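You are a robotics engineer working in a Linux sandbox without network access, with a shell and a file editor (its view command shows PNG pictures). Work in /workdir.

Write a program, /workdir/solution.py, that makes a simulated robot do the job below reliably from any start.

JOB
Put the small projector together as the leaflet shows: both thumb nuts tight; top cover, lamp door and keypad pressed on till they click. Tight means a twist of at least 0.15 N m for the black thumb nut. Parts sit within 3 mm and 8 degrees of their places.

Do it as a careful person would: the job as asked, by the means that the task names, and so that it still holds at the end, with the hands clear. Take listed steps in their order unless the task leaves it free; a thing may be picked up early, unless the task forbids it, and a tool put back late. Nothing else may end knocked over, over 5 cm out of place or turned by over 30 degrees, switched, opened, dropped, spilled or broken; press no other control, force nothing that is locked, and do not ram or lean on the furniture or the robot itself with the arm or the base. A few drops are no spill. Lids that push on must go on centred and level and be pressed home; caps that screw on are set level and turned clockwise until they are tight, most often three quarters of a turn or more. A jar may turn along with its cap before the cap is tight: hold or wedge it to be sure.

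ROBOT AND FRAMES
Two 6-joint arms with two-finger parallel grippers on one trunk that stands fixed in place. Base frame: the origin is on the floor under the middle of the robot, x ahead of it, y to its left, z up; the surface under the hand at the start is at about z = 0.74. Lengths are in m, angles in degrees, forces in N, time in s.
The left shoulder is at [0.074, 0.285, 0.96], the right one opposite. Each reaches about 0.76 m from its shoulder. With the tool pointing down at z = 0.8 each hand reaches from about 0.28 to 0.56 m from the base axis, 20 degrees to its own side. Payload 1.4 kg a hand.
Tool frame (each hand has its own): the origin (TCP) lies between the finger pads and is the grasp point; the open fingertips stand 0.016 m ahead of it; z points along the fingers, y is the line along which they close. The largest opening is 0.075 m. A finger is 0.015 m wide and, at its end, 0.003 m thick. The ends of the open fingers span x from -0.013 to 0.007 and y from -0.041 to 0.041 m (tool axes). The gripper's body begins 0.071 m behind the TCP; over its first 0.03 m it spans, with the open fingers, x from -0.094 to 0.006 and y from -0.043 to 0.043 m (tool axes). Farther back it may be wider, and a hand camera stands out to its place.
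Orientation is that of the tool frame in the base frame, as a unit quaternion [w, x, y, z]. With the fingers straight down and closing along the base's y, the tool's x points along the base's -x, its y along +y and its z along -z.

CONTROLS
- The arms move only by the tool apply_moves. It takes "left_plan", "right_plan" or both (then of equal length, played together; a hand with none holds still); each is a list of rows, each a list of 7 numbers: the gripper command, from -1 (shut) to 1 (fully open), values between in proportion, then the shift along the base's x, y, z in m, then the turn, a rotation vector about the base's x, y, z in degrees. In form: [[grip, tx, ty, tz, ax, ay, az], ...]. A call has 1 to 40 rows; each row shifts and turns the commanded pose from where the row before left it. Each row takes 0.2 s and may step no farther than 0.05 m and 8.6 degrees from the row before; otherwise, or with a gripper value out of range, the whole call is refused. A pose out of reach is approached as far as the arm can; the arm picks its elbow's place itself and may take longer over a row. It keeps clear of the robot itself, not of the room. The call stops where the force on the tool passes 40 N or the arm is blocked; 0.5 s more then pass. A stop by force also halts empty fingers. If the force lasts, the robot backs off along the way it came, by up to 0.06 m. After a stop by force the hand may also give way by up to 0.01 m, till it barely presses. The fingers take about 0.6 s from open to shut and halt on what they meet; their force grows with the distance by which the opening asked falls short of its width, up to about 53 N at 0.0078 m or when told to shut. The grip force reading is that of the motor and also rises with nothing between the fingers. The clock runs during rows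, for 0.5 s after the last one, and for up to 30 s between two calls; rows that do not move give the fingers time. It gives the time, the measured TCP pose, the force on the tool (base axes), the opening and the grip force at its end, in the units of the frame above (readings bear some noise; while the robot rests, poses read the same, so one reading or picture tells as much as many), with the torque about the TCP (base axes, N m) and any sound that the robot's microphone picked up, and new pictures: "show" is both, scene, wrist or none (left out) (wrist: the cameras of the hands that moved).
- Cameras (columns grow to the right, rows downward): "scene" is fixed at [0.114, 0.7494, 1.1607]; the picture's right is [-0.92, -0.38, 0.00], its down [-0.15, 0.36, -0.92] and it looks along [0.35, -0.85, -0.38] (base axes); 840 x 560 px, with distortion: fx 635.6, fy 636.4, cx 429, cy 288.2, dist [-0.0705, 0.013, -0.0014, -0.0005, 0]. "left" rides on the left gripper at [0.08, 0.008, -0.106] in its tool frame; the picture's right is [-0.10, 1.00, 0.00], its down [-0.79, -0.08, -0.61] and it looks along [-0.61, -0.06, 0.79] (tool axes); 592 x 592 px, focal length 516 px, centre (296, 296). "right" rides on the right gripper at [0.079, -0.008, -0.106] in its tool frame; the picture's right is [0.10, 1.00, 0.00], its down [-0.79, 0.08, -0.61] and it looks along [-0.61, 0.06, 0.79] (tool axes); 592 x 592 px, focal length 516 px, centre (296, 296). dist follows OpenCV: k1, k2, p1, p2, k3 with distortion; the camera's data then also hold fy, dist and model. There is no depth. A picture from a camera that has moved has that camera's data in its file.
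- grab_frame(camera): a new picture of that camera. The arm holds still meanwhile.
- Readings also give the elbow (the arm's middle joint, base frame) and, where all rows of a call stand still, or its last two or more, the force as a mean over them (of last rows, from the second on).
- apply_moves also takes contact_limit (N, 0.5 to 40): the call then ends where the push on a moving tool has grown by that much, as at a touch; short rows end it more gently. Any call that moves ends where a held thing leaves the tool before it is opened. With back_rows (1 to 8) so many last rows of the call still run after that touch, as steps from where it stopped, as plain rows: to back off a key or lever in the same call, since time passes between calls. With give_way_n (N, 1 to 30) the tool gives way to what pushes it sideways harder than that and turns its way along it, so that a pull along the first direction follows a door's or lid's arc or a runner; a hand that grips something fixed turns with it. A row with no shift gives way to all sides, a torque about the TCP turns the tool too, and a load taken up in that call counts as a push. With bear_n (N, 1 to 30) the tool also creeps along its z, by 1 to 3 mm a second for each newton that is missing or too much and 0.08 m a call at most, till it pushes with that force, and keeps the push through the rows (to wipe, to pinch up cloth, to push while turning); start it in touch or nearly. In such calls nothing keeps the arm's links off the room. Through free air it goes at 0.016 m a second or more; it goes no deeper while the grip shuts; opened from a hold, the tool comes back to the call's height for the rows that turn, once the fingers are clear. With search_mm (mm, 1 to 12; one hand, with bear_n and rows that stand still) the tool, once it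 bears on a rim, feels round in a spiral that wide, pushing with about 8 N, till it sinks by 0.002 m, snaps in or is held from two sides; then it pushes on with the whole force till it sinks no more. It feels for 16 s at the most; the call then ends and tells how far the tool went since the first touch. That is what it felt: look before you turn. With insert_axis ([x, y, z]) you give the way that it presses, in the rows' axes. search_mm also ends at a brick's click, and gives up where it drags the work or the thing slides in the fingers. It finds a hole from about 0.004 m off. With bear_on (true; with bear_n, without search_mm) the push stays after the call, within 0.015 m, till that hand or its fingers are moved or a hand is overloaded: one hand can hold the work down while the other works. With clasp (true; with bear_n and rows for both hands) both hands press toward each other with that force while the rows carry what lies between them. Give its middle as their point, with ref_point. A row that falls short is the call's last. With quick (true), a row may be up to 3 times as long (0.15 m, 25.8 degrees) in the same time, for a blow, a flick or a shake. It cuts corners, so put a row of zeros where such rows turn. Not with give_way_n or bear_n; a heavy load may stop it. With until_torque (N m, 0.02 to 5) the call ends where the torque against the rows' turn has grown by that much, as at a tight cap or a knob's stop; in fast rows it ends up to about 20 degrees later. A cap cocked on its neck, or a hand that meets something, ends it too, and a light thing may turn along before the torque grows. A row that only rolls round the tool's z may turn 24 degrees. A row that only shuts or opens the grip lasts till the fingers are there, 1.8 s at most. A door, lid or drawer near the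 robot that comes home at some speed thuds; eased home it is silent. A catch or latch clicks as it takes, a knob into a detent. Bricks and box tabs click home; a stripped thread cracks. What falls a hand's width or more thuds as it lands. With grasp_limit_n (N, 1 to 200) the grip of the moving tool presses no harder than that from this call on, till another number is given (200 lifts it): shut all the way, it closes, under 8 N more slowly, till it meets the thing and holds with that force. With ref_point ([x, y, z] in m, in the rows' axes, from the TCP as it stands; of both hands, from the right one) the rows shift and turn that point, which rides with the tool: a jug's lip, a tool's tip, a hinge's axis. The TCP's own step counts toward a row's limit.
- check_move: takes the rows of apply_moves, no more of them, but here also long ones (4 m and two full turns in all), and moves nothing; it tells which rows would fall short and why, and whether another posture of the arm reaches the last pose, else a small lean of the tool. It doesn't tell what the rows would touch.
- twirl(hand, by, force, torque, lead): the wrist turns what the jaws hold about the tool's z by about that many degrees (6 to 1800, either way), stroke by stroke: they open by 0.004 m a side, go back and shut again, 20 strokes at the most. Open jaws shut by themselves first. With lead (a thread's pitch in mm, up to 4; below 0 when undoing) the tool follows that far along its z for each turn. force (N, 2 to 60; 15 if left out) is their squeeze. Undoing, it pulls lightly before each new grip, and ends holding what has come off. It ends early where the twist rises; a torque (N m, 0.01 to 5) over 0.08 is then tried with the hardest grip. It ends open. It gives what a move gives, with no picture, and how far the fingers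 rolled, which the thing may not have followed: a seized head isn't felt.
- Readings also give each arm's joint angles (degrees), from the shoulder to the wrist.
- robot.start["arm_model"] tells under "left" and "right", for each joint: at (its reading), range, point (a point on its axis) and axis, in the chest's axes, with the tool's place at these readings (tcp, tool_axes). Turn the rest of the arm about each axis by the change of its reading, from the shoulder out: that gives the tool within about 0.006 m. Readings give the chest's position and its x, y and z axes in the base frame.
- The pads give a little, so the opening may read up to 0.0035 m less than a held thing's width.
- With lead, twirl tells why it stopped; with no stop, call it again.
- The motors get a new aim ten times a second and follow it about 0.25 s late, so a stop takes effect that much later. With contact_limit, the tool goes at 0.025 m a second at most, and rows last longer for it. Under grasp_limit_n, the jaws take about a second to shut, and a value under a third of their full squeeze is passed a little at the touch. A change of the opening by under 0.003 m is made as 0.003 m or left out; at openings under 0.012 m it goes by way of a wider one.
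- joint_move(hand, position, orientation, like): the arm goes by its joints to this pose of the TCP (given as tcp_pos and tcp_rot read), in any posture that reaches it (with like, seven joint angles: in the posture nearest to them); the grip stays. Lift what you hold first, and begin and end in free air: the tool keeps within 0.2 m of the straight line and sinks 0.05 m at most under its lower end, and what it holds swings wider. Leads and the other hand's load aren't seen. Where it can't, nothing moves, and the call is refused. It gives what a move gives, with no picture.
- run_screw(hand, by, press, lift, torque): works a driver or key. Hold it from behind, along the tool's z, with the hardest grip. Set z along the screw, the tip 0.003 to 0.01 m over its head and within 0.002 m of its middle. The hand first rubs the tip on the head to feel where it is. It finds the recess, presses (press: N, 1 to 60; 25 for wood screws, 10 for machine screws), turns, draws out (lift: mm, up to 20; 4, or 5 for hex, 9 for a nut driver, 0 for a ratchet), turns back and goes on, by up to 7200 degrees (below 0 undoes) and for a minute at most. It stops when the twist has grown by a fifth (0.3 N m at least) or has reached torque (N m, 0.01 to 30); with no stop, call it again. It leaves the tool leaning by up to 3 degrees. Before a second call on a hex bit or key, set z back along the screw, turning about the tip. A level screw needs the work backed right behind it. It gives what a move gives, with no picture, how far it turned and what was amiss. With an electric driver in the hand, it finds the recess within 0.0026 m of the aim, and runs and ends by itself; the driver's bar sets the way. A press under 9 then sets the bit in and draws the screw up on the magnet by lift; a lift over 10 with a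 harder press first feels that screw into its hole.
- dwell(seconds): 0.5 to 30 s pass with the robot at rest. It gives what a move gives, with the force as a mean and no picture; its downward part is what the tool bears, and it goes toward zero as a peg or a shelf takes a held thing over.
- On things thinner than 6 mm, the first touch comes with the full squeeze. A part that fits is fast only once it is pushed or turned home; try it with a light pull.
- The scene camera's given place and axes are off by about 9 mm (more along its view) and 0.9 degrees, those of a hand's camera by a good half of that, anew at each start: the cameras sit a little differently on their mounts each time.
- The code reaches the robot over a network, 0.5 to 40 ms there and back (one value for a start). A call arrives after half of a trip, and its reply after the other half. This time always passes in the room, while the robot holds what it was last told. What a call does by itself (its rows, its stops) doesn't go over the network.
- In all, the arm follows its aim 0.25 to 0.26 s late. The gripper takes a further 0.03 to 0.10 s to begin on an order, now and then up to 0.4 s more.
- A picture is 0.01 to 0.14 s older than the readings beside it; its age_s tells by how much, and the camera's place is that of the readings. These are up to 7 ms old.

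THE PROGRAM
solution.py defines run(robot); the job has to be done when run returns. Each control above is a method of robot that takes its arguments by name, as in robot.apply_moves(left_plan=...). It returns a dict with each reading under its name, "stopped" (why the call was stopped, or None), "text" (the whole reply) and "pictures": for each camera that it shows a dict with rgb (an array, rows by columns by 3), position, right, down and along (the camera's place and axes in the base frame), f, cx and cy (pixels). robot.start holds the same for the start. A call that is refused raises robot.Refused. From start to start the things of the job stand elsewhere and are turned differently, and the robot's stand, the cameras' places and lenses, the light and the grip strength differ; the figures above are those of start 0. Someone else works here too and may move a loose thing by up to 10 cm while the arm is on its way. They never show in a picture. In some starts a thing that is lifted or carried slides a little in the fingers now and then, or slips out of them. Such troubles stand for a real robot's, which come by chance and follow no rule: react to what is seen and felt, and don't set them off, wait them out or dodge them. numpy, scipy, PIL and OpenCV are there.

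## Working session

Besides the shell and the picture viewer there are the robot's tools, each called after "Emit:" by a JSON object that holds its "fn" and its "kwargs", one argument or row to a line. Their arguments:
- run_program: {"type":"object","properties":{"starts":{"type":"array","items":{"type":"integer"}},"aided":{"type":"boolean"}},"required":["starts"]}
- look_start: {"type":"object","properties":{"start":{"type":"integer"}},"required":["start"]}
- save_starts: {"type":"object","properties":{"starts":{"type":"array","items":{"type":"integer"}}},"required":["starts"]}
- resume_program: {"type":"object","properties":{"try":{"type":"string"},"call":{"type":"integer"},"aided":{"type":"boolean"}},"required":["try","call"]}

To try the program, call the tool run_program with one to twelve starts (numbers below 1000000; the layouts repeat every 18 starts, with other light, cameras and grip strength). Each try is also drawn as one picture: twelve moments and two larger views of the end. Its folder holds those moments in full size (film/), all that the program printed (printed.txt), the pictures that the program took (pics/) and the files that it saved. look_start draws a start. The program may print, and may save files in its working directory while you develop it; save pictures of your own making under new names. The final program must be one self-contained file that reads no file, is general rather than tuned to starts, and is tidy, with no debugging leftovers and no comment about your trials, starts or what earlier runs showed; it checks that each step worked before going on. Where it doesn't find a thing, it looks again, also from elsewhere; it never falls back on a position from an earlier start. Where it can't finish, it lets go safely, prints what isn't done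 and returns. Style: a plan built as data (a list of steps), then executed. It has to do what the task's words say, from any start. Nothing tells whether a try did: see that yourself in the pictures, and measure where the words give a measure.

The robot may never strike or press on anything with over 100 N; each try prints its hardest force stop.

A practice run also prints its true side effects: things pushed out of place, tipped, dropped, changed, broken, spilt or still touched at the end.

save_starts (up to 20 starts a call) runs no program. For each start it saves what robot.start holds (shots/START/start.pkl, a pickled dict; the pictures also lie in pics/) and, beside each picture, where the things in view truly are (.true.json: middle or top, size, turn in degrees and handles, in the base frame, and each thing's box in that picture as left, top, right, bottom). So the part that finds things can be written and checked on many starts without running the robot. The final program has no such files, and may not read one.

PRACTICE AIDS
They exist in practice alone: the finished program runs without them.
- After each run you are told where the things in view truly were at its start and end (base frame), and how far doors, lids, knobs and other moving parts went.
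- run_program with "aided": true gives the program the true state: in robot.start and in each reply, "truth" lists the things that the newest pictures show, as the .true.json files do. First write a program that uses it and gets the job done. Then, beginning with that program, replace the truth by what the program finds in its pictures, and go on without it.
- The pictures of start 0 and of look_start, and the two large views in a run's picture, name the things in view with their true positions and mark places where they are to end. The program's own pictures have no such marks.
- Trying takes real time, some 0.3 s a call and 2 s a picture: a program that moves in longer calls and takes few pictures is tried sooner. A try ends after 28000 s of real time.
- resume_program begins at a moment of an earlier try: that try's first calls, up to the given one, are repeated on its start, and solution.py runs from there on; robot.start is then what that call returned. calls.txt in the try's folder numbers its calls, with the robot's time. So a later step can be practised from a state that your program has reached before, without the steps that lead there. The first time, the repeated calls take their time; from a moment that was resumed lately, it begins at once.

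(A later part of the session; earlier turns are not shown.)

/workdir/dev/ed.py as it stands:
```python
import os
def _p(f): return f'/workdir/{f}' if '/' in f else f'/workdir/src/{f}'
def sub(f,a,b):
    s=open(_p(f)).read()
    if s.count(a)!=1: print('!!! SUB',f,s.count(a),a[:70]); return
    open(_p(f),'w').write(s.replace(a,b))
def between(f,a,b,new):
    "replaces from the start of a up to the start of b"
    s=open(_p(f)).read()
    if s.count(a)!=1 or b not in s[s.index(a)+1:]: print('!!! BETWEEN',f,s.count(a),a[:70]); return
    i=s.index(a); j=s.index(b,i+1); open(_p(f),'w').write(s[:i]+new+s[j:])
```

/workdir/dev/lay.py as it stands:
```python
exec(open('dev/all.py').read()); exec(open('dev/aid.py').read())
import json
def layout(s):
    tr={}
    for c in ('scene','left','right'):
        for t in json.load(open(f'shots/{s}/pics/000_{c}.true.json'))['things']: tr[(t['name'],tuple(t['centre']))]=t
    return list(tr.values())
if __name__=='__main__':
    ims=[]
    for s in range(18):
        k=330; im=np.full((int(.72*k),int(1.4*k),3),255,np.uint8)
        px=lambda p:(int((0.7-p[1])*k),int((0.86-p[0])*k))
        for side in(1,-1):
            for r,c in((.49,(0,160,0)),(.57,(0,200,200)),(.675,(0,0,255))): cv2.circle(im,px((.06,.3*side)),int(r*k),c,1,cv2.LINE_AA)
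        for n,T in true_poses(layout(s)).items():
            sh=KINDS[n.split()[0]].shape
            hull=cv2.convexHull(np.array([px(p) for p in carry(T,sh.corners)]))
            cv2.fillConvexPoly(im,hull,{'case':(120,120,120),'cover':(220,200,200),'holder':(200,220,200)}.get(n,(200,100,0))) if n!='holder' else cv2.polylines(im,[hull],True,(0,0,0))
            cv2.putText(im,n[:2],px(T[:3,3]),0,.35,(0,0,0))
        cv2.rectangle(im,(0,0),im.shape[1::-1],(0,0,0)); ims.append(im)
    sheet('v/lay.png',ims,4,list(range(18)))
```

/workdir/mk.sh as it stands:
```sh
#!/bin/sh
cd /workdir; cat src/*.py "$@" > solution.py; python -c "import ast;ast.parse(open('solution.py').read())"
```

```bash
cd /workdir && cat src/h_plan.py
```

```text
# ------------------------------------------------- choosing grips and routes

# x, y and the height of the fingertips on the part, direction of closing, width (mm), and a cost
GRIPS = {
    "wheel": [(0, 0, 30, 0, 44, 0), (0, 0, 30, 90, 8, 0.8)],
    "optics": [(0, y, 20, 0, 56, cost) for y, cost in ((-6, 0), (4, 0.5), (15, 2), (-16, 1))] + [(0, 9.3, 35.5, 90, 24, 1.5)],
    "fan": [(0, 0, 34, 0, 50, 0), (0, 0, 34, 90, 15, 0.8), (-17, 0, 34, 90, 15, 2)],
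    "lamp": [(0, 0, 36.5, 0, 8, 0.2), (0, 0, 21, 90, 46, 0), (0, 0, 21, 0, 46, 0.3),
             (0, -16, 24, 0, 46, 2), (16, 0, 24, 90, 46, 2)],
    "ballast": [(0, 0, 22, 0, 56, 0), (0, 0, 20, 90, 12, 0.5)],
    "blower": [(x, 0, 6.5, 90, 46, (x / 12) ** 2) for x in (-9, 0, 9, 16)],
    "mains": [(0, 0, 9, 90, 26, 0), (0, 0, 12, 0, 27.4, 1), (0, 0, 16.5, 0, 27.4, 2.5), (0, -9, 14, 0, 21.6, 3)],
    "filter": [(0, 0, 27, 0, 50, 0), (0, 0, 28, 90, 10, 0.8)],
    "speaker": [(0, 0, 17, 0, 36, 0), (0, 0, 17, 90, 12, 0.8)],
    "spacer": [(0, 0, 14, 0, 12, 0)],
    "video": [(0, 0, 6, 90, 23.4, 0), (0, 0, 6, 0, 24, 0.5)],
    "nut": [(0, 0, 10, 0, 22.4, 0)],
    "keypad": [(0, 0, 6.8, 90, 31, 0), (0, 0, 6.8, 0, 49, 0.3)],
    "door": [(0, 0, 10.2, 90, 6.8, 0), (0, 0, 10.2, 0, 30.4, 0.5)],
    "cover": [(30, 61.5, 33, 90, 27, 0), (-46, -66.5, 33, 90, 17, 0.5), (-88.5, -34, 33, 0, 33, 1), (78.5, 35, 33, 0, 53, 1)],
    "case": [(x, s * 73.5, 13, 90, 3, abs(x) / 80) for x in (-75, -40, -10, 20, 75) for s in BOTH if (x, s) != (20, -1)]
            + [(s * 103.5, y, 13, 0, 3, 1) for y in (-50, 6) for s in BOTH],
}
PEGS = {"mains": [(27, 11, 11, angle, 13.4, 3) for angle in range(30, 200, 15)]}
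TILTS = (-20, -10, 0, 10, 18, 25, 32, 38, 44, 50, 56, 62)
FINGERTIP = np.array([0.0, 0.0, 0.016])
FINGER_END = np.mgrid[-5:8:2, 0:1, 2:17:2].reshape(3, -1).T / 1000
TIGHT_ROOM = 0.0025
HOP = 3.0
YAWS = np.arange(0, 360, 15)


class Grip:
    """The tool's pose in a part's frame, the width between the fingers, a cost, and how the hand stands before it shuts."""

    def __init__(self, G, width, cost=0.0, approach=None):
        self.G, self.width, self.cost, self.approach = G, width, cost, approach or self

    def opening(self, room):
        return float(np.clip(self.width + 2 * room, 0.0125, FULL_OPENING))

    def clearance(self, relief, T):
        return relief.clearance(carry(T @ self.G, gripper_points(self.opening(TIGHT_ROOM))))

    def roomiest(self, relief, T):
        """The opening that leaves the fingers most room between the part and whatever stands behind them."""
        openings = np.array([self.opening(room) for room in (0.0018, TIGHT_ROOM, 0.0035, 0.0045, 0.0065)])
        spare = np.array([relief.clearance(carry(T @ self.G, gripper_points(opening))) for opening in openings])
        return float(openings[spare == spare.max()].mean() if spare.any() else openings[1])

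    def bite(self, relief, opening):
        """The share of a finger's end that would be inside the part if the fingers were only so far apart."""
        pads = [carry(self.G, FINGER_END + (0, side * opening / 2, 0)) for side in BOTH]
        return min(np.mean(pad[:, 2] < relief.layers[0][relief.cells(pad)]) for pad in pads)


def upright_grip(spot, yaw, tilt, width, cost):
    R = tool_turn(yaw, tilt)
    tip = np.asarray(spot, float) + (0, 0, 6 * abs(np.sin(np.radians(tilt))))
    tip[:2] += rz(yaw)[:2, 0] * 5 * np.sin(np.radians(tilt))
    return Grip(pose(tip / 1000 - R @ FINGERTIP, R), width / 1000, cost)


def grip_ways(kind, table=GRIPS):
    """Spot, yaw, width and cost of the grips on an upright part, but for those that its symmetry repeats."""
    ways = (90, -90) if KINDS[kind].symmetry == 1 else (90,)
    return [(np.array([x, y, z], float), angle + way, width, cost) for x, y, z, angle, width, cost in table.get(kind, ()) for way in ways]


@functools.cache
def own_relief(kind):
    return Relief([(KINDS[kind].shape, np.eye(4))], ground=0.0)


@functools.cache
def grips_of(kind):
    grips = [upright_grip(spot, yaw, tilt, width, cost) for spot, yaw, width, cost in grip_ways(kind) for tilt in TILTS]
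    return [grip for grip in grips if grip.clearance(own_relief(kind), np.eye(4))]


def askew(kind, grip, angle):
    """The grip with a hand that comes at the part from an angle; None if that would not take hold."""
    own, pivot = own_relief(kind), flat(*carry(grip.G, FINGERTIP * 0.6))
    G = pivot @ flat(0, 0, 0, angle) @ inv(pivot) @ grip.G
    wider = (Grip(G, width) for width in np.arange(grip.width, 0.069, 0.002))
    approach = next((way for way in wider if way.clearance(own, np.eye(4)) > 1), grip)
    if approach.width > grip.width + 0.001 and approach.bite(own, grip.width * 0.8) > 0.2:
        return Grip(grip.G, grip.width, grip.cost + 1 + abs(angle) / 10, approach)


@functools.cache
def far_grips(kind):
    """Grips for a long reach or a tight spot: high on the part and, where it has flat sides, short and askew."""
    own, grips, flat_sides = own_relief(kind), [], KINDS[kind].symmetry != ROUND and kind not in LARGE
    ways = [(*way, flat_sides) for way in grip_ways(kind)] + [(*way, False) for way in grip_ways(kind, PEGS)]
    for (spot, yaw, width, cost, sided), tilt in itertools.product(ways, (0, 15, 28, 37, *range(44, 69, 2))):
        for short in range(0, 1 + 15 * sided, 5):
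            higher = (upright_grip(spot - rz(yaw)[:, 0] * short + (0, 0, lift), yaw, tilt, width, cost + 0.5 + short / 7 + lift / 4)
                      for lift in range(13))
            grip = next((grip for grip in higher if grip.clearance(own, np.eye(4)) > 1), None)
            if grip and grip.bite(own, grip.width - 0.003) > 0.28:
                grips += [grip] + [askew(kind, grip, angle) for angle in (-27, -20, -10, 10, 20, 27) if sided]
    return [grip for grip in grips if grip]


def lying_grips(kind, rest):
    """Grips on a part that lies on its side; with those that come steeply from its top it can be stood up."""
    up, top, corners, grips = rest[2, :3], np.array([0.0, 0, 1]), KINDS[kind].shape.solids[0].corners, []
    across, middle = np.cross(up, top) / length(up[:2]), corners.mean(0)
    top = np.cross(across, up)
    ways = [(across, top, tilt) for tilt in (-40, -20, 0, 20, 34, 40, 45, 50, 56)] + [(top, across, tilt) for tilt in (-40, -20, 0, 20, 40)]
    for closing, behind, tilt in ways:
        z = -np.cos(np.radians(tilt)) * up - np.sin(np.radians(tilt)) * behind
        tip = middle + (0, 0, 0.2 * np.ptp(corners[:, 2]) * (behind is top and tilt > 30))
        height = max(carry(rest, middle)[2] - 0.005, 0.0017) + 0.007 * abs(z @ behind)
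        tip += up * (height - carry(rest, tip)[2])
        for way in BOTH:
            R = np.c_[np.cross(way * closing, z), way * closing, z]
            grips.append(Grip(pose(tip - R @ FINGERTIP, R), float(np.ptp(corners @ closing))))
    return grips


def copies(kind, T):
    """The poses in which a part looks as it does at T."""
    count = KINDS[kind].symmetry
    return np.array([T @ flat(0, 0, 0, 360 * k / count) for k in range(count)])


def strain(arm, T):
    """Costs for how awkward true tool poses are for the arm; infinite where they are out of reach."""
    x = arm.eye.numbers
    read = T @ inv(arm.eye.mount @ twisted(np.eye(4), x[12:18]) @ arm.eye.fingers)
    read[..., :3, 3] -= x[7:10] / 1000
    posture = posture_of(arm.side, read)
    spare = LONGEST - np.hypot(posture[1], np.maximum(-posture[2], posture[2] + 0.05))
    q = np.moveaxis(joints_at(arm.side, posture), 0, -1) - x[:6]
    room = np.minimum(q - JOINT_LOW, JOINT_HIGH - q).min(-1)
    camera = T[..., 0, :3] @ CAMERA_SPOT + T[..., 0, 3]
    cost = (2 * np.maximum(0, 1 - spare / 0.04) ** 2 + np.maximum(0, 4 - spare / 0.0027) + np.maximum(0, 1 - room / 15)
            + np.maximum(0, 0.26 - posture[1]) / 0.05 + (np.maximum(0, np.abs(posture[4]) - 20) / 25) ** 2)
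    return np.where((spare > 0) & (room > 3) & (camera > 0.228) & (posture[1] > 0.16), cost, np.inf)


def tilt_of(T):
    """How far tool poses are tilted toward their camera's side."""
    return -np.degrees(np.arcsin(np.clip(T[..., 2, 0], -1, 1)))


def bench_cost(arm, T):
    return strain(arm, T) + (tilt_of(T) / 55) ** 2


def seat_cost(arm, kind, T):
    """Costs for tool poses that put a part into its place; a nut needs an upright hand that can turn."""
    cost = strain(arm, T) + ((tilt_of(T) + 3) / 17) ** 2
    if kind != "nut":
        return cost
    stroke = np.max([strain(arm, T @ flat(0, 0, 0, angle)) for angle in (-50, 50)], 0)
    return np.where(np.abs(tilt_of(T)) < 2.5, cost + stroke, np.inf)


def swing_of(arm, T):
    """The angles between which the hand can roll about its own axis from a pose."""
    angles = np.arange(-240, 241, 5)
    blocked = strain(arm, T @ np.array([flat(0, 0, 0, angle) for angle in angles])) > 3.5
    return angles[blocked & (angles <= 0)].max(initial=-240) + 15, angles[blocked & (angles >= 0)].min(initial=240) - 15


def cheapest(bounds, extra, most=400):
    """The index at which bounds plus a costly extra is least, and that sum."""
    best, least = None, np.inf
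    order = np.argsort(bounds, axis=None)[:most]
    for index in zip(*np.unravel_index(order, bounds.shape)):
        if bounds[index] >= least:
            break
        value = bounds[index] + extra(*index)
        if value < least:
            best, least = index, value
    return best, least


def spots_for(kind, room, bench, rest=np.eye(4), step=0.024):
    """Poses on the bench in a stance, by places and yaws, and how far each keeps from what is in the way."""
    every = round(step / bench.CELL)
    places = bench.points[::every, ::every][room[::every, ::every] > 0.004]
    places = places[np.min([np.hypot(*(places - shoulder(side)[:2]).T) for side in SIDES.values()], 0) < 0.62]
    poses = np.array([[flat(0, 0, BENCH, yaw) for yaw in YAWS]] * len(places)).reshape(-1, len(YAWS), 4, 4)
    poses[..., :2, 3] = places[:, None]
    foot = np.unique(carry(rest, box_points(KINDS[kind].shape, 0.012))[:, :2].round(5), axis=0)
    turned = np.array([foot @ rz(yaw)[:2, :2].T for yaw in YAWS])
    return poses @ rest, np.array([room[bench.cells(turned + place)].min(1) for place in places]).reshape(-1, len(YAWS))


def grip_options(job, kind, T, relief, far=False, shunned=()):
    """The cost, the arm, the grip and the part's pose as that grip sees it, for each way to take a part at T."""
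    lying, options = lean_of(T) > 45, []
    starts = T[None] if lying else copies(kind, T)
    grips = lying_grips(kind, stance_of(kind, T)) if lying else far_grips(kind) if far else grips_of(kind)
    for arm, grip in itertools.product(job.arms.values(), grips):
        tools = starts @ grip.approach.G
        repeats = sum((np.abs(tools - tool).max((1, 2)) < 0.1) * 2.5 for tool in shunned)
        index, cost = cheapest(bench_cost(arm, tools) + grip.cost + repeats,
                               lambda k: SQUEEZE_COST[grip.approach.clearance(relief, starts[k])])
        if index:
            options.append((cost, arm, grip, starts[index]))
    return sorted(options, key=lambda option: option[0])


def grip_cost(job, kind, T, relief, far=False):
    return min((option[0] for option in grip_options(job, kind, T, relief, far)), default=np.inf)


class Route:
    """The ways of a thing to its goals: straight, or by way of free spots where it is gripped anew."""

    def __init__(self, job, thing, goals, final, reserved=()):
        """With reserved, a scene that is yet to come about, the thing is only to be moved out of its way."""
        self.job, self.thing, self.goals, self.final = job, thing, goals, final
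        scene = scene_of(t for t in job.world.known(thing) if not t.rides_with(thing))
        self.scene, self.relief, self.spots_only = scene + list(reserved), Relief(scene), bool(reserved)
        self.around_goal, self.later = (Relief(reserved), Relief(self.scene)) if reserved else (self.relief, self.relief)
        self.hands = [(arm, grip) for arm in job.arms.values() for grip in grips_of(thing.sort)]
        self.lying, self.rest = lean_of(thing.T) > 45, stance_of(thing.sort, thing.T)
        self.spots = self.beds = None

    def to_goal(self, arm, grip):
        """The best goal for a thing held so, and its cost."""
        index, cost = cheapest(self.final(arm, self.goals @ grip.G),
                               lambda k: SQUEEZE_COST[grip.clearance(self.around_goal, self.goals[k])], 40)
        return index and self.goals[index], cost

    def free_spots(self, rest):
        """Poses on the bench in a stance, and costs for how crowded they are."""
        poses, margins = spots_for(self.thing.sort, self.job.bench.room(self.scene), self.job.bench, rest)
        roomy = margins.max(1) > 0.016
        return poses[roomy], np.where(margins > 0.016, 1.5 * np.maximum(0, 1 - margins / 0.05) ** 2, np.inf)[roomy]

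    def study_spots(self):
        """For each free spot, the cost of going on from there with each hand and grip."""
        self.spots, crowding = self.free_spots(np.eye(4))
        count = self.thing.kind.symmetry
        costs = np.stack([bench_cost(arm, self.spots @ grip.G) for arm, grip in self.hands], -1)
        gripping = np.array([grip.cost for _, grip in self.hands])
        ahead = np.array([self.to_goal(*hand)[1] for hand in self.hands])
        for _ in range(2):
            self.onward = (costs + gripping + ahead).reshape(len(costs), count, len(YAWS) // count, len(self.hands))
            remaining = np.tile(self.onward.min((1, 3)), count) + crowding + HOP
            ahead = np.minimum(ahead, (costs + remaining[..., None]).min((0, 1), initial=np.inf))
        self.remaining = remaining + 1.5 * self.thing.hops

    def to_stand(self, arm, grip):
        """The best free spot on which to stand a thing held so, and the cost of the whole way from there."""
        if self.spots is None:
            self.study_spots()

        def squeezes(place, yaw):
            onward = self.onward[place, :, yaw % self.onward.shape[2]]
            turned = self.spots[place, yaw % self.onward.shape[2]::self.onward.shape[2]]
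            cost = SQUEEZE_COST[grip.clearance(self.relief, self.spots[place, yaw])]
            if np.isfinite(cost):
                cost += cheapest(onward, lambda k, m: SQUEEZE_COST[self.hands[m][1].clearance(self.later, turned[k])], 12)[1]
            return cost - onward.min()

        index, cost = cheapest(bench_cost(arm, self.spots @ grip.G) + self.remaining, squeezes, 80)
        return index and self.spots[index], cost

    def study_beds(self):
        """For each free spot, the cost of standing the thing up with each hand and grip after it has been laid there."""
        self.beds, crowding = self.free_spots(self.rest)
        hands = [(arm, grip, self.to_stand(arm, grip)[1]) for arm in self.job.arms.values()
                 for grip in lying_grips(self.thing.sort, self.rest) if grip.G[2, 2] < -0.5]
        self.risers = [grip for _, grip, _ in hands]
        self.rising = np.stack([bench_cost(arm, self.beds @ grip.G) + cost + crowding + HOP for arm, grip, cost in hands], -1)
        self.rising[..., [not grip.clearance(Relief([]), raised(self.rest, BENCH)) for grip in self.risers]] = np.inf

    def to_bed(self, arm, grip):
        """The best free spot on which to lay a lying thing held so, and the cost of the whole way from there."""
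        if self.beds is None:
            self.study_beds()

        def squeezes(*index):
            again = cheapest(self.rising[index], lambda k: SQUEEZE_COST[self.risers[k].clearance(self.relief, self.beds[index])], 6)[1]
            return SQUEEZE_COST[grip.clearance(self.relief, self.beds[index])] + again - self.rising[index].min()

        index, cost = cheapest(bench_cost(arm, self.beds @ grip.G) + self.rising.min(-1), squeezes, 100)
        return index and self.beds[index], cost

    def to_spot(self, arm, grip):
        spot, cost = self.to_stand(arm, grip)
        return self.to_bed(arm, grip) if spot is None and self.lying else (spot, cost)

    def destination(self, arm, grip):
        """Where a thing held so should go next, whether that is a goal, and the cost."""
        goal, straight = (None, np.inf) if self.spots_only else self.to_goal(arm, grip)
        spot, roundabout = (None, np.inf) if straight < HOP + 1 else self.to_spot(arm, grip)
        return (goal, True, straight) if straight <= roundabout else (spot, False, roundabout)

    def first_grip(self, shunned=()):
        """The arm and grip with which to take the thing, its pose as that grip sees it, and the cost."""
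        best = None, None, None, np.inf
        for far in (False, True):
            options = grip_options(self.job, self.thing.sort, self.thing.T, self.relief, far, shunned)
            for spots, (cost, arm, grip, start) in itertools.product((True,) if self.spots_only else (False, True), options):
                if cost + HOP * spots < best[3]:
                    total = cost + (self.to_spot if spots else self.to_goal)(arm, grip)[1]
                    best = (arm, grip, start, total) if total < best[3] else best
            if best[3] < 8 or self.lying:
                break
        return best


def hooks(job, thing, shift, relief):
    """Costs, arms and poses in a thing's frame with which the shut fingertips can draw it by a shift."""
    own, hand = Relief([(thing.shape, thing.T)], BENCH + 0.003), gripper_points(0.0)
    ahead, aside = -shift / length(shift), np.cross(shift, (0, 0, 1)) / length(shift)
    tips = [thing.middle + (ahead * a + aside * b) / 1000 for a in range(-9, 46, 3) for b in range(-15, 16, 5)]
    ways = ([(tilt, 0, yaw) for tilt in (0, 25) for yaw in (-60, -25, 0, 25, 60)]
            + [(tilt, roll, 0) for tilt in (40, 50, 56, 60, 63, 66) for roll in (-90, 0, 90)])

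    def resting(T):
        ends = carry(T, hand[hand[:, 2] > -0.03])
        return raised(T, np.max(own.layers[0][own.cells(ends)] - ends[:, 2]))

    for arm, (tilt, roll, yaw) in itertools.product(job.arms.values(), ways):
        out = thing.middle - shoulder(arm.side)
        R = tool_turn(np.degrees(np.arctan2(out[1], out[0])) + yaw, tilt) @ rz(roll)
        tools = np.array([resting(pose(tip - R @ FINGERTIP, R)) for tip in tips])
        drawn = flat(*shift) @ tools
        for T, end, tip, cost in zip(tools, drawn, tips, np.maximum(bench_cost(arm, tools), bench_cost(arm, drawn))):
            hook = (resting(shifted(T, -0.012 * ahead)) - T)[2, 3] if np.isfinite(cost) else 0
            if hook > 0.0008 and all(relief.clearance(carry(P, hand)) for P in (T, end)):
                yield cost + 0.02 / min(hook, 0.008) + 60 * length(tip - thing.middle), arm, inv(thing.T) @ T


def best_rake(job, thing):
    """The arm, its pose in a thing's frame, and the shift by which to draw the thing out of a crowd or into reach."""
    scene = scene_of(t for t in job.world.known(thing) if not t.rides_with(thing))
    relief, room, foot = Relief(scene), job.bench.room(scene), carry(thing.T, box_points(thing.shape, 0.012))

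    def drawback(shift):
        margin = min(room[job.bench.cells(foot + shift * share)].min() for share in (0.5, 1))
        far = min(length((thing.middle + shift - shoulder(side))[:2]) for side in SIDES.values())
        return np.inf if margin < 0.004 else (0.02 / min(margin, 0.02) + max(0.0, far - 0.6) / 0.004
                                              + min(20, grip_cost(job, thing.sort, shifted(thing.T, shift), relief)))

    shifts = [(drawback(shift), shift) for shift in (rz(angle)[:, 0] * far for angle in YAWS for far in (0.02, 0.035))]
    for cost, shift in sorted(shifts, key=lambda option: option[0])[:12]:
        best = min(hooks(job, thing, shift, relief), key=lambda option: option[0], default=None) if np.isfinite(cost) else None
        if best:
            return *best[1:], shift
    raise Trouble(f"no grip reaches the {thing.kind.title}")


def seated_scene(T, before):
    """The case at T with all that goes into it before the named part."""
    names = list(SEATS)[:list(SEATS).index(before)]
    return [(KINDS["case"].shape, T)] + [(KINDS[name.split()[0]].shape, T @ SEATS[name].in_case) for name in names]


def work_costs(job, places):
    """For poses of the case, the summed cost of fitting all parts that are still loose."""
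    total = np.zeros(len(places))
    loose = [job.world[name] for name in SEATS if not job.world[name].fitted]
    for thing in sorted(loose, key=lambda thing: thing.sort != "nut"):
        relief, alive = Relief(seated_scene(np.eye(4), thing.name), ground=0.0), np.isfinite(total)
        seats = copies(thing.sort, SEATS[thing.name].in_case)[::3 if thing.kind.symmetry == ROUND else 1]
        least = np.full(alive.sum(), np.inf)
        for grip in grips_of(thing.sort):
            if not -15 < tilt_of(grip.G) < (1 if thing.sort == "nut" else 35):
                continue
            at_hand = thing.known and lean_of(thing.T) < 45
            fetch = {arm: min(HOP + 1.5, bench_cost(arm, copies(thing.sort, thing.T) @ grip.G).min() if at_hand else np.inf)
                     for arm in job.arms.values()}
            for seat in seats:
                squeeze = SQUEEZE_COST[grip.clearance(relief, seat)] + grip.cost
                for arm in fetch if np.isfinite(squeeze) else ():
                    least = np.minimum(least, seat_cost(arm, thing.sort, places[alive] @ (seat @ grip.G)) + squeeze + fetch[arm])
        total[alive] += np.minimum(least, 25)
        total[total > total.min() + 60] = np.inf
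    return total


def in_the_way(thing, places, margin=0.02):
    """Whether a thing stands where the case would at each of these poses."""
    rim = np.unique(box_points(thing.shape, 0.03)[:, :2], axis=0)
    rim = carry(thing.T, np.c_[rim, np.full(len(rim), thing.kind.middle[2])])
    local = (rim[:, :2] - places[..., None, :2, 3]) @ places[..., :2, :2]
    return np.any(np.all(np.abs(local) < KINDS["case"].size[:2] / 2 + margin, -1), -1)


def hemmed_in(job, thing, T):
    """Whether the case at T, with all that goes into it first, would keep the hands from a part that they can take now."""
    if thing.hops > 1 or length(thing.middle - T[:3, 3]) > 0.3:
        return False
    others, gone = job.world.known(thing), ["case", *itertools.takewhile(lambda name: name != thing.name, SEATS)]
    scenes = seated_scene(T, thing.name) + scene_of(t for t in others if t.name not in gone), scene_of(others)
    costs = (min(grip_cost(job, thing.sort, thing.T, relief, far) for far in (False, True)) for relief in map(Relief, scenes))
    return grip_cost(job, thing.sort, thing.T, Relief(scenes[0])) > 6 and next(costs) > next(costs) + 4


def best_case_place(job):
    """Where the case should stand for the work: its present pose, if moving it is not worth the trouble."""
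    world, case = job.world, job.world["case"]
    others = [t for t in world.known(case) if t.parent is not case]
    fixed = [t for t in others if t.sort in ("holder", "cover", "leaflet")]
    places, margins = spots_for("case", job.bench.room(scene_of(fixed)), job.bench, step=0.02)
    places, margins = places[margins > 0.018], margins[margins > 0.018]
    moving = np.min([bench_cost(arm, case.T @ grip.G) + bench_cost(arm, places @ grip.G) + grip.cost
                     for arm in job.arms.values() for grip in grips_of("case")
                     if np.isfinite(strain(arm, case.T @ grip.G))] + [np.full(len(places), np.inf)], 0)
    moving += HOP * (1 + case.hops) + np.maximum(0, 1 - margins / 0.04) * 2
    moving += sum(in_the_way(thing, places) * (HOP + 1) for thing in others if thing not in fixed)
    places, moving = places[np.isfinite(moving)], moving[np.isfinite(moving)]
    if case.parent is None:
        places, moving = np.concatenate([case.T[None], places]), np.r_[0, moving]
    return places[np.argmin(moving + work_costs(job, places))]


class Lookouts:
    """Tool poses high over the bench, their costs, and how well each shows each place on the bench."""

    def __init__(self, arm, view, places):
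        poses = np.array([pose((x, y, z), tool_turn(np.degrees(np.arctan2(y - 0.3 * arm.side, x - 0.06)) + by, tilt))
                          for x in np.arange(0.28, 0.64, 0.07) for y in np.arange(-0.15, 0.56, 0.07) * arm.side
                          for z in (0.92, 1.0) for by in range(-90, 91, 30) for tilt in (-20, -5, 10, 25)])
        costs = strain(arm, poses)
        self.poses, self.costs, self.places = poses[costs < 2.5], costs[costs < 2.5], places
        self.view, self.to_camera = view.without_colours(), inv(arm.eye.fingers)
        self.blind = cv2.dilate(np.pad(view.hidden, 1, constant_values=1).astype(np.uint8), disc(30))[1:-1, 1:-1]
        self.shown = np.array([self.shown_from(T) for T in self.poses], np.float32)

    def shown_from(self, T):
        camera = T @ self.to_camera
        column, row = np.clip(self.view.pixels(carry(inv(camera), self.places)), 0, np.array(self.view.size) - 1).astype(int).T
        sight = self.places - camera[:3, 3]
        distance = np.linalg.norm(sight, axis=1)
        return ((1 - self.blind[row, column]) * np.clip((0.65 - distance) / 0.2, 0, 1)
                * np.clip((-sight[:, 2] / distance - 0.42) / 0.25, 0, 1))

    def best(self, T, interest, puzzling, costs):
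        """The index of the lookout that shows the most for the way to it from T, and that gain.

        Puzzling things, of which it is not known which way they face, should be seen from that side."""
        gains = self.shown @ interest
        for thing in puzzling:
            sight = thing.middle - (self.poses @ self.to_camera)[:, :3, 3]
            side = np.abs(sight @ thing.T[:3, 1]) / np.linalg.norm(sight, axis=1)
            gains += 40 * side ** 2 * self.shown[:, np.linalg.norm(self.places - thing.middle, axis=1).argmin()]
        way = np.linalg.norm(self.poses[:, :3, 3] - T[:3, 3], axis=1) + 0.2 * np.linalg.norm(self.poses[:, :3, 0] - T[:3, 0], axis=1)
        gains /= 1 + 0.1 * costs + 0.5 * way
        return gains.argmax(), gains.max()
```

```bash
cd /workdir && python - <<'E'
exec(open('dev/ed.py').read())
sub('h_plan.py','"mains": [(0, 0, 9, 90, 26, 0), (0, 0, 12, 0, 27.4, 1), (0, 0, 16.5, 0, 27.4, 2.5), (0, -9, 14, 0, 21.6, 3)],','"mains": [(0, 0, 9, 90, 26, 0), (0, 0, 16.5, 0, 27.4, 2), (0, -9, 14, 0, 21.6, 3)],')
E
cat src/j_job.py src/k_run.py
```

```text
# ---------------------------------------------------------------- the job

SQUEEZE = {"case": 50, "cover": 50, "keypad": 45, "door": 45}
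ON_BENCH = np.array([1, 1, 0.2, 0.2, 0.2, 1])
TAKEN = np.array([1.2, 0.5, 1.2, 0.6, 0.8, 0.6])
LET_GO = np.array([1.2, 1.2, 2, 2, 2, 1.5])
IDLE, STIFF, TIGHT, PITCH = 0.08, 0.1, 0.18, 0.0008
OFFSETS = [rz(137.5 * k)[:, 0] * 0.00055 * max(0, k - 1) ** 0.5 for k in range(22)]
CLICKING = ("cover", "keypad", "door")
SEATED = np.array([0.3, 0.3, 0.3, 0.3, 0.3, 0.6])


class Job(Scout):
    """What the robot can do with the things on its bench."""

    def __init__(self, robot):
        super().__init__(robot)
        self.shunned, self.case_goal = [], None

    # ---- handling

    def pick(self, arm, thing, grip, start):
        """Takes a thing, whose pose the grip sees as start, and lifts it."""
        self.use(arm)
        self.world.put_turned(thing, min(copies(thing.sort, thing.T), key=lambda T: gap_between(T, start)[1]))
        way = grip.approach
        goal = lambda: thing.T @ way.G
        arm.grip = FULL_OPENING
        arm.travel(arm.above(goal(), FULL_OPENING, 0.016))
        self.world.loosen(thing, ON_BENCH * (1, 1, 0, 0, 0, 1))
        if not self.see(arm, thing):
            self.shunned.append(goal())
            raise Lost(thing)
        if not way.clearance(arm.relief(thing), thing.T) or not np.isfinite(strain(arm, goal())):
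            raise Trouble(f"no room to grip the {thing.kind.title}")
        arm.grip = way.roomiest(arm.relief(), thing.T)
        reach = carry(thing.T, thing.shape.corners)[:, 2].max() - carry(goal(), FINGERTIP)[2]
        arm.settle(raised(goal(), min(reach, 0.016) + 0.008), 1.0, 4)
        arm.descend(goal())
        arm.set_grip(0.0, grasp_limit_n=SQUEEZE.get(thing.sort, 30))
        width, leeway = arm.opening + 0.0008, min(0.004, grip.width * 0.6)
        if not grip.width - leeway < width < way.width + leeway:
            self.shunned.append(goal())
            raise Lost(thing)
        hold = grip if way is grip else Grip(blend(grip.G, way.G, np.clip((width - grip.width) / (way.width - grip.width), 0, 1)), width)
        moved = inv(arm.T) @ goal()
        between = pose((moved[0, 3], 0, moved[2, 3]), ry(turn_of(moved)[1]))
        self.world.put(thing, arm.T @ between @ inv(hold.G), TAKEN * (1 if way is grip else (3, 3, 3, 8, 2, 8)), arm.eye)
        arm.held, arm.hold, thing.fitted = thing, hold, False
        arm.go(arm.above(arm.T, spare=0.012), pace=0.4)

    def check_hold(self, arm):
        if arm.opening < 0.0012:
            raise Lost(arm.held)

    def holding(self, thing):
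        return next((arm for arm in self.arms.values() if arm.held is thing), None)

    def let_go(self, arm, T, spreads, host=None):
        """Opens as far as there is room, rises, and looks at the thing, which is taken to be at T."""
        thing, grip = arm.held, Grip(inv(arm.held.local), arm.opening + 0.0005)
        arm.set_grip(grip.roomiest(Relief(arm.surroundings() + [(thing.shape, T)]), T))
        self.world.put(thing, T, spreads, host)
        arm.held = None
        self.withdraw(arm)
        return self.see(arm, thing)

    def withdraw(self, arm):
        """Straight up out of the work, and only then wide open; what hangs on the backs of the fingers is set back."""
        low, narrow = arm.T, arm.opening
        for _ in range(3):
            arm.go(arm.above(low, FULL_OPENING, 0.012), pace=0.4)
            arm.set_grip(FULL_OPENING)
            if arm.opening > FULL_OPENING - 0.005:
                return
            arm.go(low, pace=0.2)
            narrow = max(0.0, min(narrow, arm.opening) - 0.0032)
            arm.set_grip(narrow)
        raise Trouble("the fingers do not come free")

    def set_down(self, arm, T):
        thing = arm.held
        goal = lambda height: raised(T, height) @ inv(thing.local)
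        arm.travel(arm.above(goal(0), spare=0.02))
        self.check_hold(arm)
        self.see(arm)
        arm.settle(goal(0.012), 3.0, 3)
        arm.descend(goal(-0.0005), 0.1)
        if arm.miss(goal(0))[2] < -6:
            self.bench.block(self.bench.covered([(thing.shape, T)]))
            raise Trouble(f"the {thing.kind.title} does not come down to the bench")
        thing.hops += 1
        if not self.let_go(arm, at_rest(thing.sort, thing.T), ON_BENCH * (2, 2, 1, 1, 1, 2)):
            raise Lost(thing)

    def put_away(self, arm):
        """Sets what an arm holds on a free spot nearby."""
        thing = arm.held
        self.use(arm)
        room = self.bench.room(scene_of(self.world.known(thing)))
        spots, margins = spots_for(thing.sort, room, self.bench, stance_of(thing.sort, thing.T))
        costs = bench_cost(arm, spots @ inv(thing.local)) + 5 * np.linalg.norm(spots[..., :3, 3] - arm.T[:3, 3], axis=-1)
        costs += np.where(margins > 0.008, 0.05 / np.maximum(margins, 0.008), np.inf)
        grip, relief = Grip(inv(thing.local), arm.opening), arm.relief()
        index, _ = cheapest(costs, lambda *index: SQUEEZE_COST[grip.clearance(relief, raised(spots[index], 0.006))], 3000)
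        if index is None:
            raise Trouble(f"there is no room for the {thing.kind.title}")
        self.set_down(arm, spots[index])

    def rake(self, thing):
        """Draws a thing that no grip reaches to a better place, with the shut fingertips hooked over it."""
        arm, G, shift = best_rake(self, thing)
        self.use(arm)
        arm.grip = FULL_OPENING
        arm.travel(arm.above(thing.T @ G, FULL_OPENING))
        if not self.see(arm, thing):
            raise Lost(thing)
        T, arm.grip = thing.T @ G, 0.0
        arm.settle(raised(T, 0.01), 2.0, 2)
        self.world.loosen(thing, ON_BENCH * (3, 3, 0, 0, 0, 8))
        arm.move([arm.aim_for(shifted(T, shift * share), push) for share, push in ((0, 0), (0, 4), (1, 4), (1, 0))], pace=0.08)
        thing.local = shifted(thing.T, (arm.T - T)[:3, 3] * (1, 1, 0))
        self.withdraw(arm)
        if not self.see(arm, thing):
            raise Lost(thing)

    def lower(self, arm, at):
        """Lets the held part down till it bears lightly on whatever is under it."""
        seat = SEATS[arm.held.name]
        arm.move([arm.aim_for(at(seat.entry - 0.002)), arm.aim_for(at(max(seat.depth, seat.entry - 0.005)), 3)], pace=0.08)

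    def lift_off(self, arm, at, look=True):
        arm.go(raised(arm.T, 0.006 + max(0.0, (at(SEATS[arm.held.name].entry) - arm.T)[2, 3])), pace=0.1)
        self.check_hold(arm)
        if look:
            self.see(arm)

    def feel_rim(self, arm, goal, S):
        """Sets the held part on the rim beside its place; returns the height that the arm reads there."""
        thing, seat = arm.held, SEATS[arm.held.name]
        beside = lambda height: goal(height) @ flat(0, 0.0045, 0)
        arm.settle(beside(seat.entry + 0.005), 1.0, 2)
        self.lower(arm, beside)
        level = arm.read[2, 3]
        self.world.touches(thing, self.world[seat.host], raised(S, seat.entry - 0.0007), 4.5)
        self.lift_off(arm, goal)
        return level

    def feel_in(self, arm, goal, rim):
        """Lowers the held part onto the rim that guides it, which is felt or only seen; tells whether it went past."""
        self.lower(arm, goal)
        sunk = (goal(SEATS[arm.held.name].entry) - arm.T)[2, 3] > 0.0032 if rim is None else rim - arm.read[2, 3] > 0.0016
        return sunk and length((goal(0) - arm.T)[:2, 3]) < 0.0045

    def seek(self, arm, goal, S):
        """Tries spot after spot round its place till the held part sinks in; returns the way down there."""
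        thing, world = arm.held, self.world
        seat, host = SEATS[thing.name], world[SEATS[thing.name].host]
        rim = self.feel_rim(arm, goal, S) if seat.shallow else None
        arm.heard = ""
        for k, offset in enumerate(OFFSETS):
            aside = lambda height: shifted(goal(height), offset)
            arm.settle(aside(seat.entry + 0.003), *((0.6, 2) if k else (0.4, 5)))
            if self.feel_in(arm, aside, rim):
                return aside
            if thing.sort == "cover":
                world.loosen(host, NUDGED)
                return aside
            if k % 6 == 0:
                world.flex(arm.eye)
                world.loosen(world["case"], ON_BENCH * (1, 1, 0, 0, 0, 0.5))
                self.see(arm, thing, host)
                world.touches(thing, host, raised(S, seat.entry), 2.5)
            self.lift_off(arm, goal, k % 3 == 0)
        raise Trouble(f"the {thing.kind.title} does not go in")

    def peek(self, arm, T):
        """A pose beside T from which the camera sees edges of the case that run both ways, past the held cover."""
        view, case, cover = copy.copy(self.view), self.world["case"], arm.held
        block, parts = Shape([box(105, 75, (0, COVER_HEIGHT), WHITE)]), scene_of(t for t in self.world.known() if t.parent is case)

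        def seen(P):
            view.camera, view.fingers = P @ inv(arm.eye.fingers), [(view.mask, P)]
            return Outline(view, case.shape, case.T, parts + [(block, P @ cover.local)]).by_direction().min()

        beside = [arm.above(shifted(T, rz(angle)[:, 0] * far)) for angle in range(0, 360, 30) for far in (0.04, 0.07)]
        return max([T] + [P for P in beside if strain(arm, P) < 4], key=seen)

    def line_up(self, arm, S):
        """Brings the held part over its place; returns the tool's pose as a function of the part's height."""
        thing = arm.held
        seat = SEATS[thing.name]
        host, case = self.world[seat.host], self.world["case"]
        goal = lambda height: raised(host.T @ S, height) @ inv(thing.local)
        over = lambda: arm.above(goal(seat.entry), spare=0.014)
        arm.travel(self.peek(arm, over()) if thing.sort == "cover" else over())
        self.check_hold(arm)
        self.world.loosen(case, ON_BENCH * (0.5, 0.5, 0, 0, 0, 0.3))
        if not self.see(arm, host):
            raise Lost(case)
        if thing.sort == "cover":
            arm.travel(over())
            arm.settle(over(), 1.5, 3)
            self.see(arm)
        arm.settle(goal(seat.entry + 0.006), 0.9, 3)
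        self.see(arm)
        return goal

    def insert(self, arm, S):
        """Puts the held part into its place, which is S on its host, and lets go."""
        thing, world = arm.held, self.world
        seat = SEATS[thing.name]
        host, goal = world[seat.host], self.line_up(arm, S)
        aside = self.seek(arm, goal, S)
        if not seat.shallow and thing.sort != "cover":
            arm.move([arm.aim_for(aside(seat.depth), 3)], pace=0.1)
        if thing.sort == "nut":
            G = inv(thing.local)
            at = lambda angle: raised(host.T @ S @ flat(0, 0, 0, -angle), seat.depth) @ G
            S = S @ flat(0, 0, 0, -self.stroke(arm, at, swing_of(arm, at(0))[1], [IDLE])[0])
            goal = lambda height: raised(host.T @ S, height) @ G
        arm.go(goal(max(seat.depth, (arm.T - goal(0))[2, 3])))
        world.loosen(world["case"], ON_BENCH * (1, 1, 0, 0, 0, 0.5))
        if not self.let_go(arm, host.T @ raised(S, seat.depth * seat.shallow), LET_GO * (1 + (thing.sort == "cover")), host):
            raise Lost(thing)
        thing.fast = thing.sort in CLICKING and arm.clicked
        self.check_seat(thing)

    def stroke(self, arm, at, span, idle, stiff=0):
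        """Turns a nut clockwise till it gets stiff, bearing down so that the case stays put.

        One that has been stiff is gripped harder and felt in short steps, as the fingers may ride over its knurl.
        Tells how far it went and by how much the twist was above the idle ones, to which it adds."""
        arm.set_grip(0.0, grasp_limit_n=min(46, 26 + 4 * max(1, stiff)))
        effort = 0.0
        for first, last in itertools.pairwise(np.linspace(0, min(span, 50), 5) if stiff else np.linspace(0, span, int(span / 75) + 2)):
            if abs(arm.opening - 0.0215) > 0.003:
                raise Trouble("the fingers lost the thumb nut")
            stopped = arm.play([arm.aim_for(at(angle), 6) for angle in np.linspace(first, last, int((last - first) / 13) + 2)[1:]], pace=2)
            effort = max(effort, (STIFF + TIGHT) / 2 if stopped else arm.torque - np.median(idle))
            if stopped or effort > (TIGHT if stiff else STIFF):
                break
            idle += [arm.torque] * (not stiff)
        return wrap(yaw_of(at(0) @ inv(arm.T)) - 120) + 120, effort

    def check_seat(self, thing):
        """Notes and tells whether a part is seen in its place; one that is yet to be pressed home need only be near it."""
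        world, seat = self.world, SEATS[thing.name]
        host, middle = world[seat.host], flat(*thing.kind.middle)
        local, leeway = inv(host.T) @ thing.T, 2 if thing.sort == "cover" else 1.5 if thing.sort in CLICKING else 1
        S = min(copies(thing.sort, seat.S), key=lambda S: gap_between(local, S)[1])
        rest = raised(S, np.clip((local - S)[2, 3], 0, seat.depth * seat.shallow))
        off = twist(local @ middle, rest @ middle)
        thing.fitted = thing.fast or (length(off[:2]) < 2 * leeway and -5 < off[2] < 0.5 + 2 * leeway ** 2 and length(off[3:5]) < 3 + leeway
                                      and (abs(off[5]) < 4 or thing.kind.symmetry == ROUND))
        if thing.fitted and thing.sort not in CLICKING:
            world.put(thing, host.T @ rest, SEATED, host)
            world["case"].facing = 2.0
            world["case"].shape = Shape(case_solids(min(12, sum(t.fitted for t in world.known()))))
        elif thing.fitted and thing.parent is None:
            world.put(thing, thing.T, LET_GO, host)
        return thing.fitted

    def recover(self, lost=None):
        """After trouble: rises with what is held, or lets go of what is not, so that the work can go on."""
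        arm = self.working
        if arm is not None and arm.held is not None and (arm.opening < 0.0012 or arm.grip > 0):
            lost, arm.held = arm.held, None
        if lost is not None:
            lost.forget()
        if arm is None:
            return
        if arm.held is not None:
            arm.draw_back()
            return
        if arm.grip == 0:
            arm.set_grip(max(0.0125, arm.opening + 2 * TIGHT_ROOM))
        self.withdraw(arm)

    # ---- the steps of the plan

    def hop(self, thing, goals, final, reserved=()):
        """Takes a thing up and sets it on a free spot, or holds it for a goal; returns the arm and that goal."""
        for arm in self.arms.values():
            if arm.held not in (None, thing):
                self.put_away(arm)
        self.find(thing)
        arm = self.holding(thing)
        if arm is None:
            route = Route(self, thing, goals(), final, reserved)
            arm, grip, start, cost = route.first_grip(self.shunned)
            if arm is None or cost > 22 and thing.parent is None and thing.sort not in LARGE and thing.hops < 2:
                thing.hops += 0.5
                self.rake(thing)
                return None, None
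            T = route.destination(arm, grip)[0]
            if thing.sort in LARGE and T is not None and T[2, 3] < BENCH + 0.001:
                self.check_spot(thing, T)
            self.pick(arm, thing, grip, start)
        self.use(arm)
        self.check_hold(arm)
        self.see(arm)
        distance, angle = gap_between(arm.hold.G, inv(thing.local))
        grip = arm.hold if distance < 0.003 + 0.004 * (thing.sort in LARGE) and angle < 5 else Grip(inv(thing.local), arm.hold.width)
        T, is_goal, _ = Route(self, thing, goals(), final, reserved).destination(arm, grip)
        if T is None:
            self.put_away(arm)
        elif not is_goal:
            self.set_down(arm, T)
        return arm, T if is_goal else None

    def place_case(self):
        """One move toward a place of the case where the hands can work in it; tells whether it is there."""
        case = self.world["case"]
        self.find(case)
        if self.case_goal is None:
            self.case_goal = best_case_place(self)
        T = self.case_goal
        stays = np.all(np.less(gap_between(T, case.T), (0.005, 3)))
        for thing in self.world.known(case):
            if thing.name in SEATS and thing.sort != "cover" and (
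                    self.holding(thing) or not stays and in_the_way(thing, T, 0.015) or hemmed_in(self, thing, T)):
                self.hop(thing, lambda: copies(thing.sort, T @ SEATS[thing.name].in_case),
                         lambda arm, tools: seat_cost(arm, thing.sort, tools), seated_scene(T, thing.name))
                return False
        if stays and not self.holding(case):
            return True
        self.case_goal = None
        arm, goal = self.hop(case, lambda: T[None], bench_cost)
        if goal is None:
            self.case_goal = T
        else:
            self.set_down(arm, goal)
        return False

    def fit(self, name):
        """One move of a part toward its place; tells whether it is there."""
        thing, seat = self.world[name], SEATS[name]
        host = self.world[seat.host]
        self.find(self.world["case"])
        self.find(thing)
        if thing.parent is None and self.check_seat(thing):
            return True
        arm, goal = self.hop(thing, lambda: copies(thing.sort, host.T @ seat.S),
                             lambda arm, tools: seat_cost(arm, thing.sort, tools))
        if goal is not None:
            self.insert(arm, min(copies(thing.sort, seat.S), key=lambda S: gap_between(host.T @ S, goal)[1]))
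        return thing.fitted

    def press(self, name):
        """Presses a part home with the shut fingertips; tells whether it has clicked."""
        thing, seat = self.world[name], SEATS[name]
        if not (thing.fitted and thing.known or self.fit(name)):
            return False
        grips = [upright_grip((0, 0, thing.shape.high[2] * 1000), yaw, tilt, 0, 0) for yaw in YAWS for tilt in (0, 10, 20, 30)]
        _, arm, G = min(((strain(arm, thing.T @ grip.G) + (tilt_of(grip.G) / 15) ** 2 + 0.5 * (arm is not self.working), arm, grip.G)
                         for arm in self.arms.values() for grip in grips), key=lambda option: option[0])
        self.use(arm)
        arm.travel(arm.above(thing.T @ G, spare=0.03))
        if not self.see(arm, thing):
            raise Lost(thing if self.see(arm, thing.parent) else self.world["case"])
        arm.grip = 0.0
        arm.settle(raised(thing.T @ G, 0.008), 1.5, 2)
        arm.heard = "snap" * thing.fast
        arm.push(thing.T @ G)
        self.withdraw(arm)
        thing.fitted = thing.fast = arm.clicked
        self.world.loosen(self.world["case"], ON_BENCH * (1.5, 1.5, 0, 0, 0, 1))
        if thing.fast:
            self.world.put(thing, thing.parent.T @ seat.S, SEATED, thing.parent)
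        else:
            self.world.loosen(thing, LET_GO)
        self.see(arm, thing)
        return thing.fast

    def tighten(self, name):
        """Runs a thumb nut down its stud, stroke by stroke, and tightens it; tells whether it is tight."""
        nut, case, seat = self.world[name], self.world["case"], SEATS[name]
        if not (nut.fitted and case.known or self.fit(name)):
            return False
        G, options = upright_grip(GRIPS["nut"][0][:3], 0, 0, 0, 0).G, []
        for arm in self.arms.values():
            for S in copies("nut", seat.S)[::2]:
                first, last = swing_of(arm, case.T @ S @ G)
                options.append((last - first + 40 * (arm is self.working), arm, S @ flat(0, 0, 0, -first), last - first))
        _, arm, S, span = max(options, key=lambda option: option[0])
        if span < 30:
            raise Trouble("no hand can turn at the stud")
        at = lambda angle: raised(case.T @ S @ flat(0, 0, 0, -angle), (nut.local - S)[2, 3]) @ G
        self.use(arm)
        arm.grip, idle, stiff = 0.04, [IDLE], 0
        arm.travel(arm.above(at(0)))
        if not self.see(arm, nut):
            raise Lost(nut if self.see(arm, case) else case)
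        for _ in range(int(3400 / span) + 10):
            self.world.loosen(case, ON_BENCH * (1.5, 1.5, 0, 0, 0, 1))
            if not self.see(arm, case):
                raise Lost(case)
            arm.settle(at(0), 1.8, 3)
            angle, effort = self.stroke(arm, at, span, idle, stiff)
            stiff = stiff + 1 if effort > STIFF else 0
            nut.fast = stiff > 1 and effort > TIGHT
            nut.local[2, 3] = max(seat.S[2, 3], nut.local[2, 3] - PITCH * angle / 360 - nut.fast)
            arm.move([arm.aim_for(at(angle)), 0.04])
            if nut.fast:
                self.withdraw(arm)
                return True
            arm.move([arm.aim_for(raised(at(back), 0.003)) for back in np.linspace(angle, 0, int(angle / 22) + 2)], pace=3)
        raise Trouble("the thumb nut does not get tight")

    def stand_clear(self):
        """Sets down whatever is still held and takes both hands away from the work."""
        for arm in self.arms.values():
            if arm.held is not None:
                self.put_away(arm)
        if self.working is not None:
            self.park(self.working)
        return True


# ---------------------------------------------------------------- the plan

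Step = collections.namedtuple("Step", "words action parts")
ATTEMPTS = 20

PLAN = [
    Step("find all the parts", Job.survey, ()),
    Step("set the bottom case where the hands can work in it", Job.place_case, ()),
    Step("fit the colour wheel", Job.fit, ("wheel",)),
    Step("fit the optical unit", Job.fit, ("optics",)),
    Step("fit the exhaust fan", Job.fit, ("fan",)),
    Step("fit the lamp", Job.fit, ("lamp",)),
    Step("fit the blower", Job.fit, ("blower",)),
    Step("fit the ballast card", Job.fit, ("ballast",)),
    Step("fit the mains board", Job.fit, ("mains",)),
    Step("fit the filter", Job.fit, ("filter",)),
    Step("fit the loudspeaker", Job.fit, ("speaker",)),
    Step("put on the first spacer", Job.fit, ("spacer 1",)),
    Step("put on the second spacer", Job.fit, ("spacer 2",)),
    Step("put on the video board", Job.fit, ("video",)),
    Step("put on the first thumb nut", Job.fit, ("nut 1",)),
    Step("tighten the first thumb nut", Job.tighten, ("nut 1",)),
    Step("put on the second thumb nut", Job.fit, ("nut 2",)),
    Step("tighten the second thumb nut", Job.tighten, ("nut 2",)),
    Step("put on the top cover", Job.fit, ("cover",)),
    Step("press the top cover home", Job.press, ("cover",)),
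    Step("put in the keypad", Job.fit, ("keypad",)),
    Step("press the keypad home", Job.press, ("keypad",)),
    Step("put on the lamp door", Job.fit, ("door",)),
    Step("press the lamp door home", Job.press, ("door",)),
]
LAST_STEP = Step("take the hands clear", Job.stand_clear, ())


def carry_out(job, step):
    """Works at a step till it is seen to be done; returns why it is not, if so."""
    job.shunned, why, trouble = [], "it did not come right", None
    for _ in range(ATTEMPTS):
        try:
            if trouble is not None:
                job.recover(getattr(trouble, "thing", None))
            trouble = None
            if step.action(job, *step.parts):
                return None
        except (Trouble, job.robot.Refused) as error:
            why, trouble = str(error), error
        except Impossible as error:
            return str(error)
    return why


def run(robot):
    job = Job(robot)
    for index, step in enumerate(PLAN):
        why = carry_out(job, step)
        if why:
            print(f"Could not {step.words}: {why}. Neither this nor the {len(PLAN) - index - 1} steps after it are done.")
            break
    else:
        print("The projector is put together.")
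    why = carry_out(job, LAST_STEP)
    if why:
        print(f"Could not {LAST_STEP.words}: {why}.")
```

```bash
cd /workdir && (time python dev/dry.py 11 16 14 3) 2>&1 | tail -120 | cut -c1-170
```

```text
== 11 case [ 0.61 -0.15] -160 -> [ 0.46 -0.1 ] 105 1.3s
   clearing 0.4s ['*spacer 2 r-0(3.7)']
   *spacer 2 r-0(3.7) | optics r56(8.1) r-0 | lamp r32(4.4) r-0 | blower r38(4.4) r-0 | mains r25(5.5) | nut 1 l-0(3.1) r-0 | nut 2 l-0(3.1) r-0 | cover l25(6.0) l10 | do
== 16 case [ 0.58 -0.03] -88 -> [ 0.46 -0.54] 75 1.3s
   clearing 0.3s []
   lamp r32(4.8) r-0 | mains r44(6.5) r-0 | spacer 1 r56(5.5) r-0 | video l10(3.5) r-0 | cover l44(6.2) r-0 | door l-0(3.6) r-10 4.0s
== 14 case [0.67 0.04] 173 -> [ 0.5 -0.5] 90 0.9s
   clearing 0.3s ['*ballast r10(4.0)']
   fan r32(6.5) r-20 | lamp r64k(24.5) r18 | blower r50(8.6) r25 | mains r56(9.4) r-10 | spacer 2 l-0(3.5) r-0 | video l18(3.5) r-0 | nut 1 l-0(5.4) r-0 | nut 2 l-0(3.1) 
== 3 case [ 0.57 -0.09] -89 -> [ 0.46 -0.08] 105 1.6s
   clearing 1.0s ['*speaker r-0(3.4)', '*spacer 2 r-0(3.8)', '*nut 2 r-0(3.3)']
   *spacer 2 r-0(3.8) | *nut 2 r-0(3.3) | optics r38(6.3) r-0 | blower r38(4.5) r-0 | mains r48(8.2) r-0 | nut 1 r44(4.6) r-0 | cover l38(6.5) l10 | door l-0(3.9) r-10 5.

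real	0m27.599s
user	0m27.156s
sys	0m0.222s
```

```bash
cd /workdir && ./mk.sh dev/trace.py && python -c "import ast;ast.parse(open('solution.py').read())" && rm -rf src_035 && cp -r src src_035
```

```text
(no output)
```

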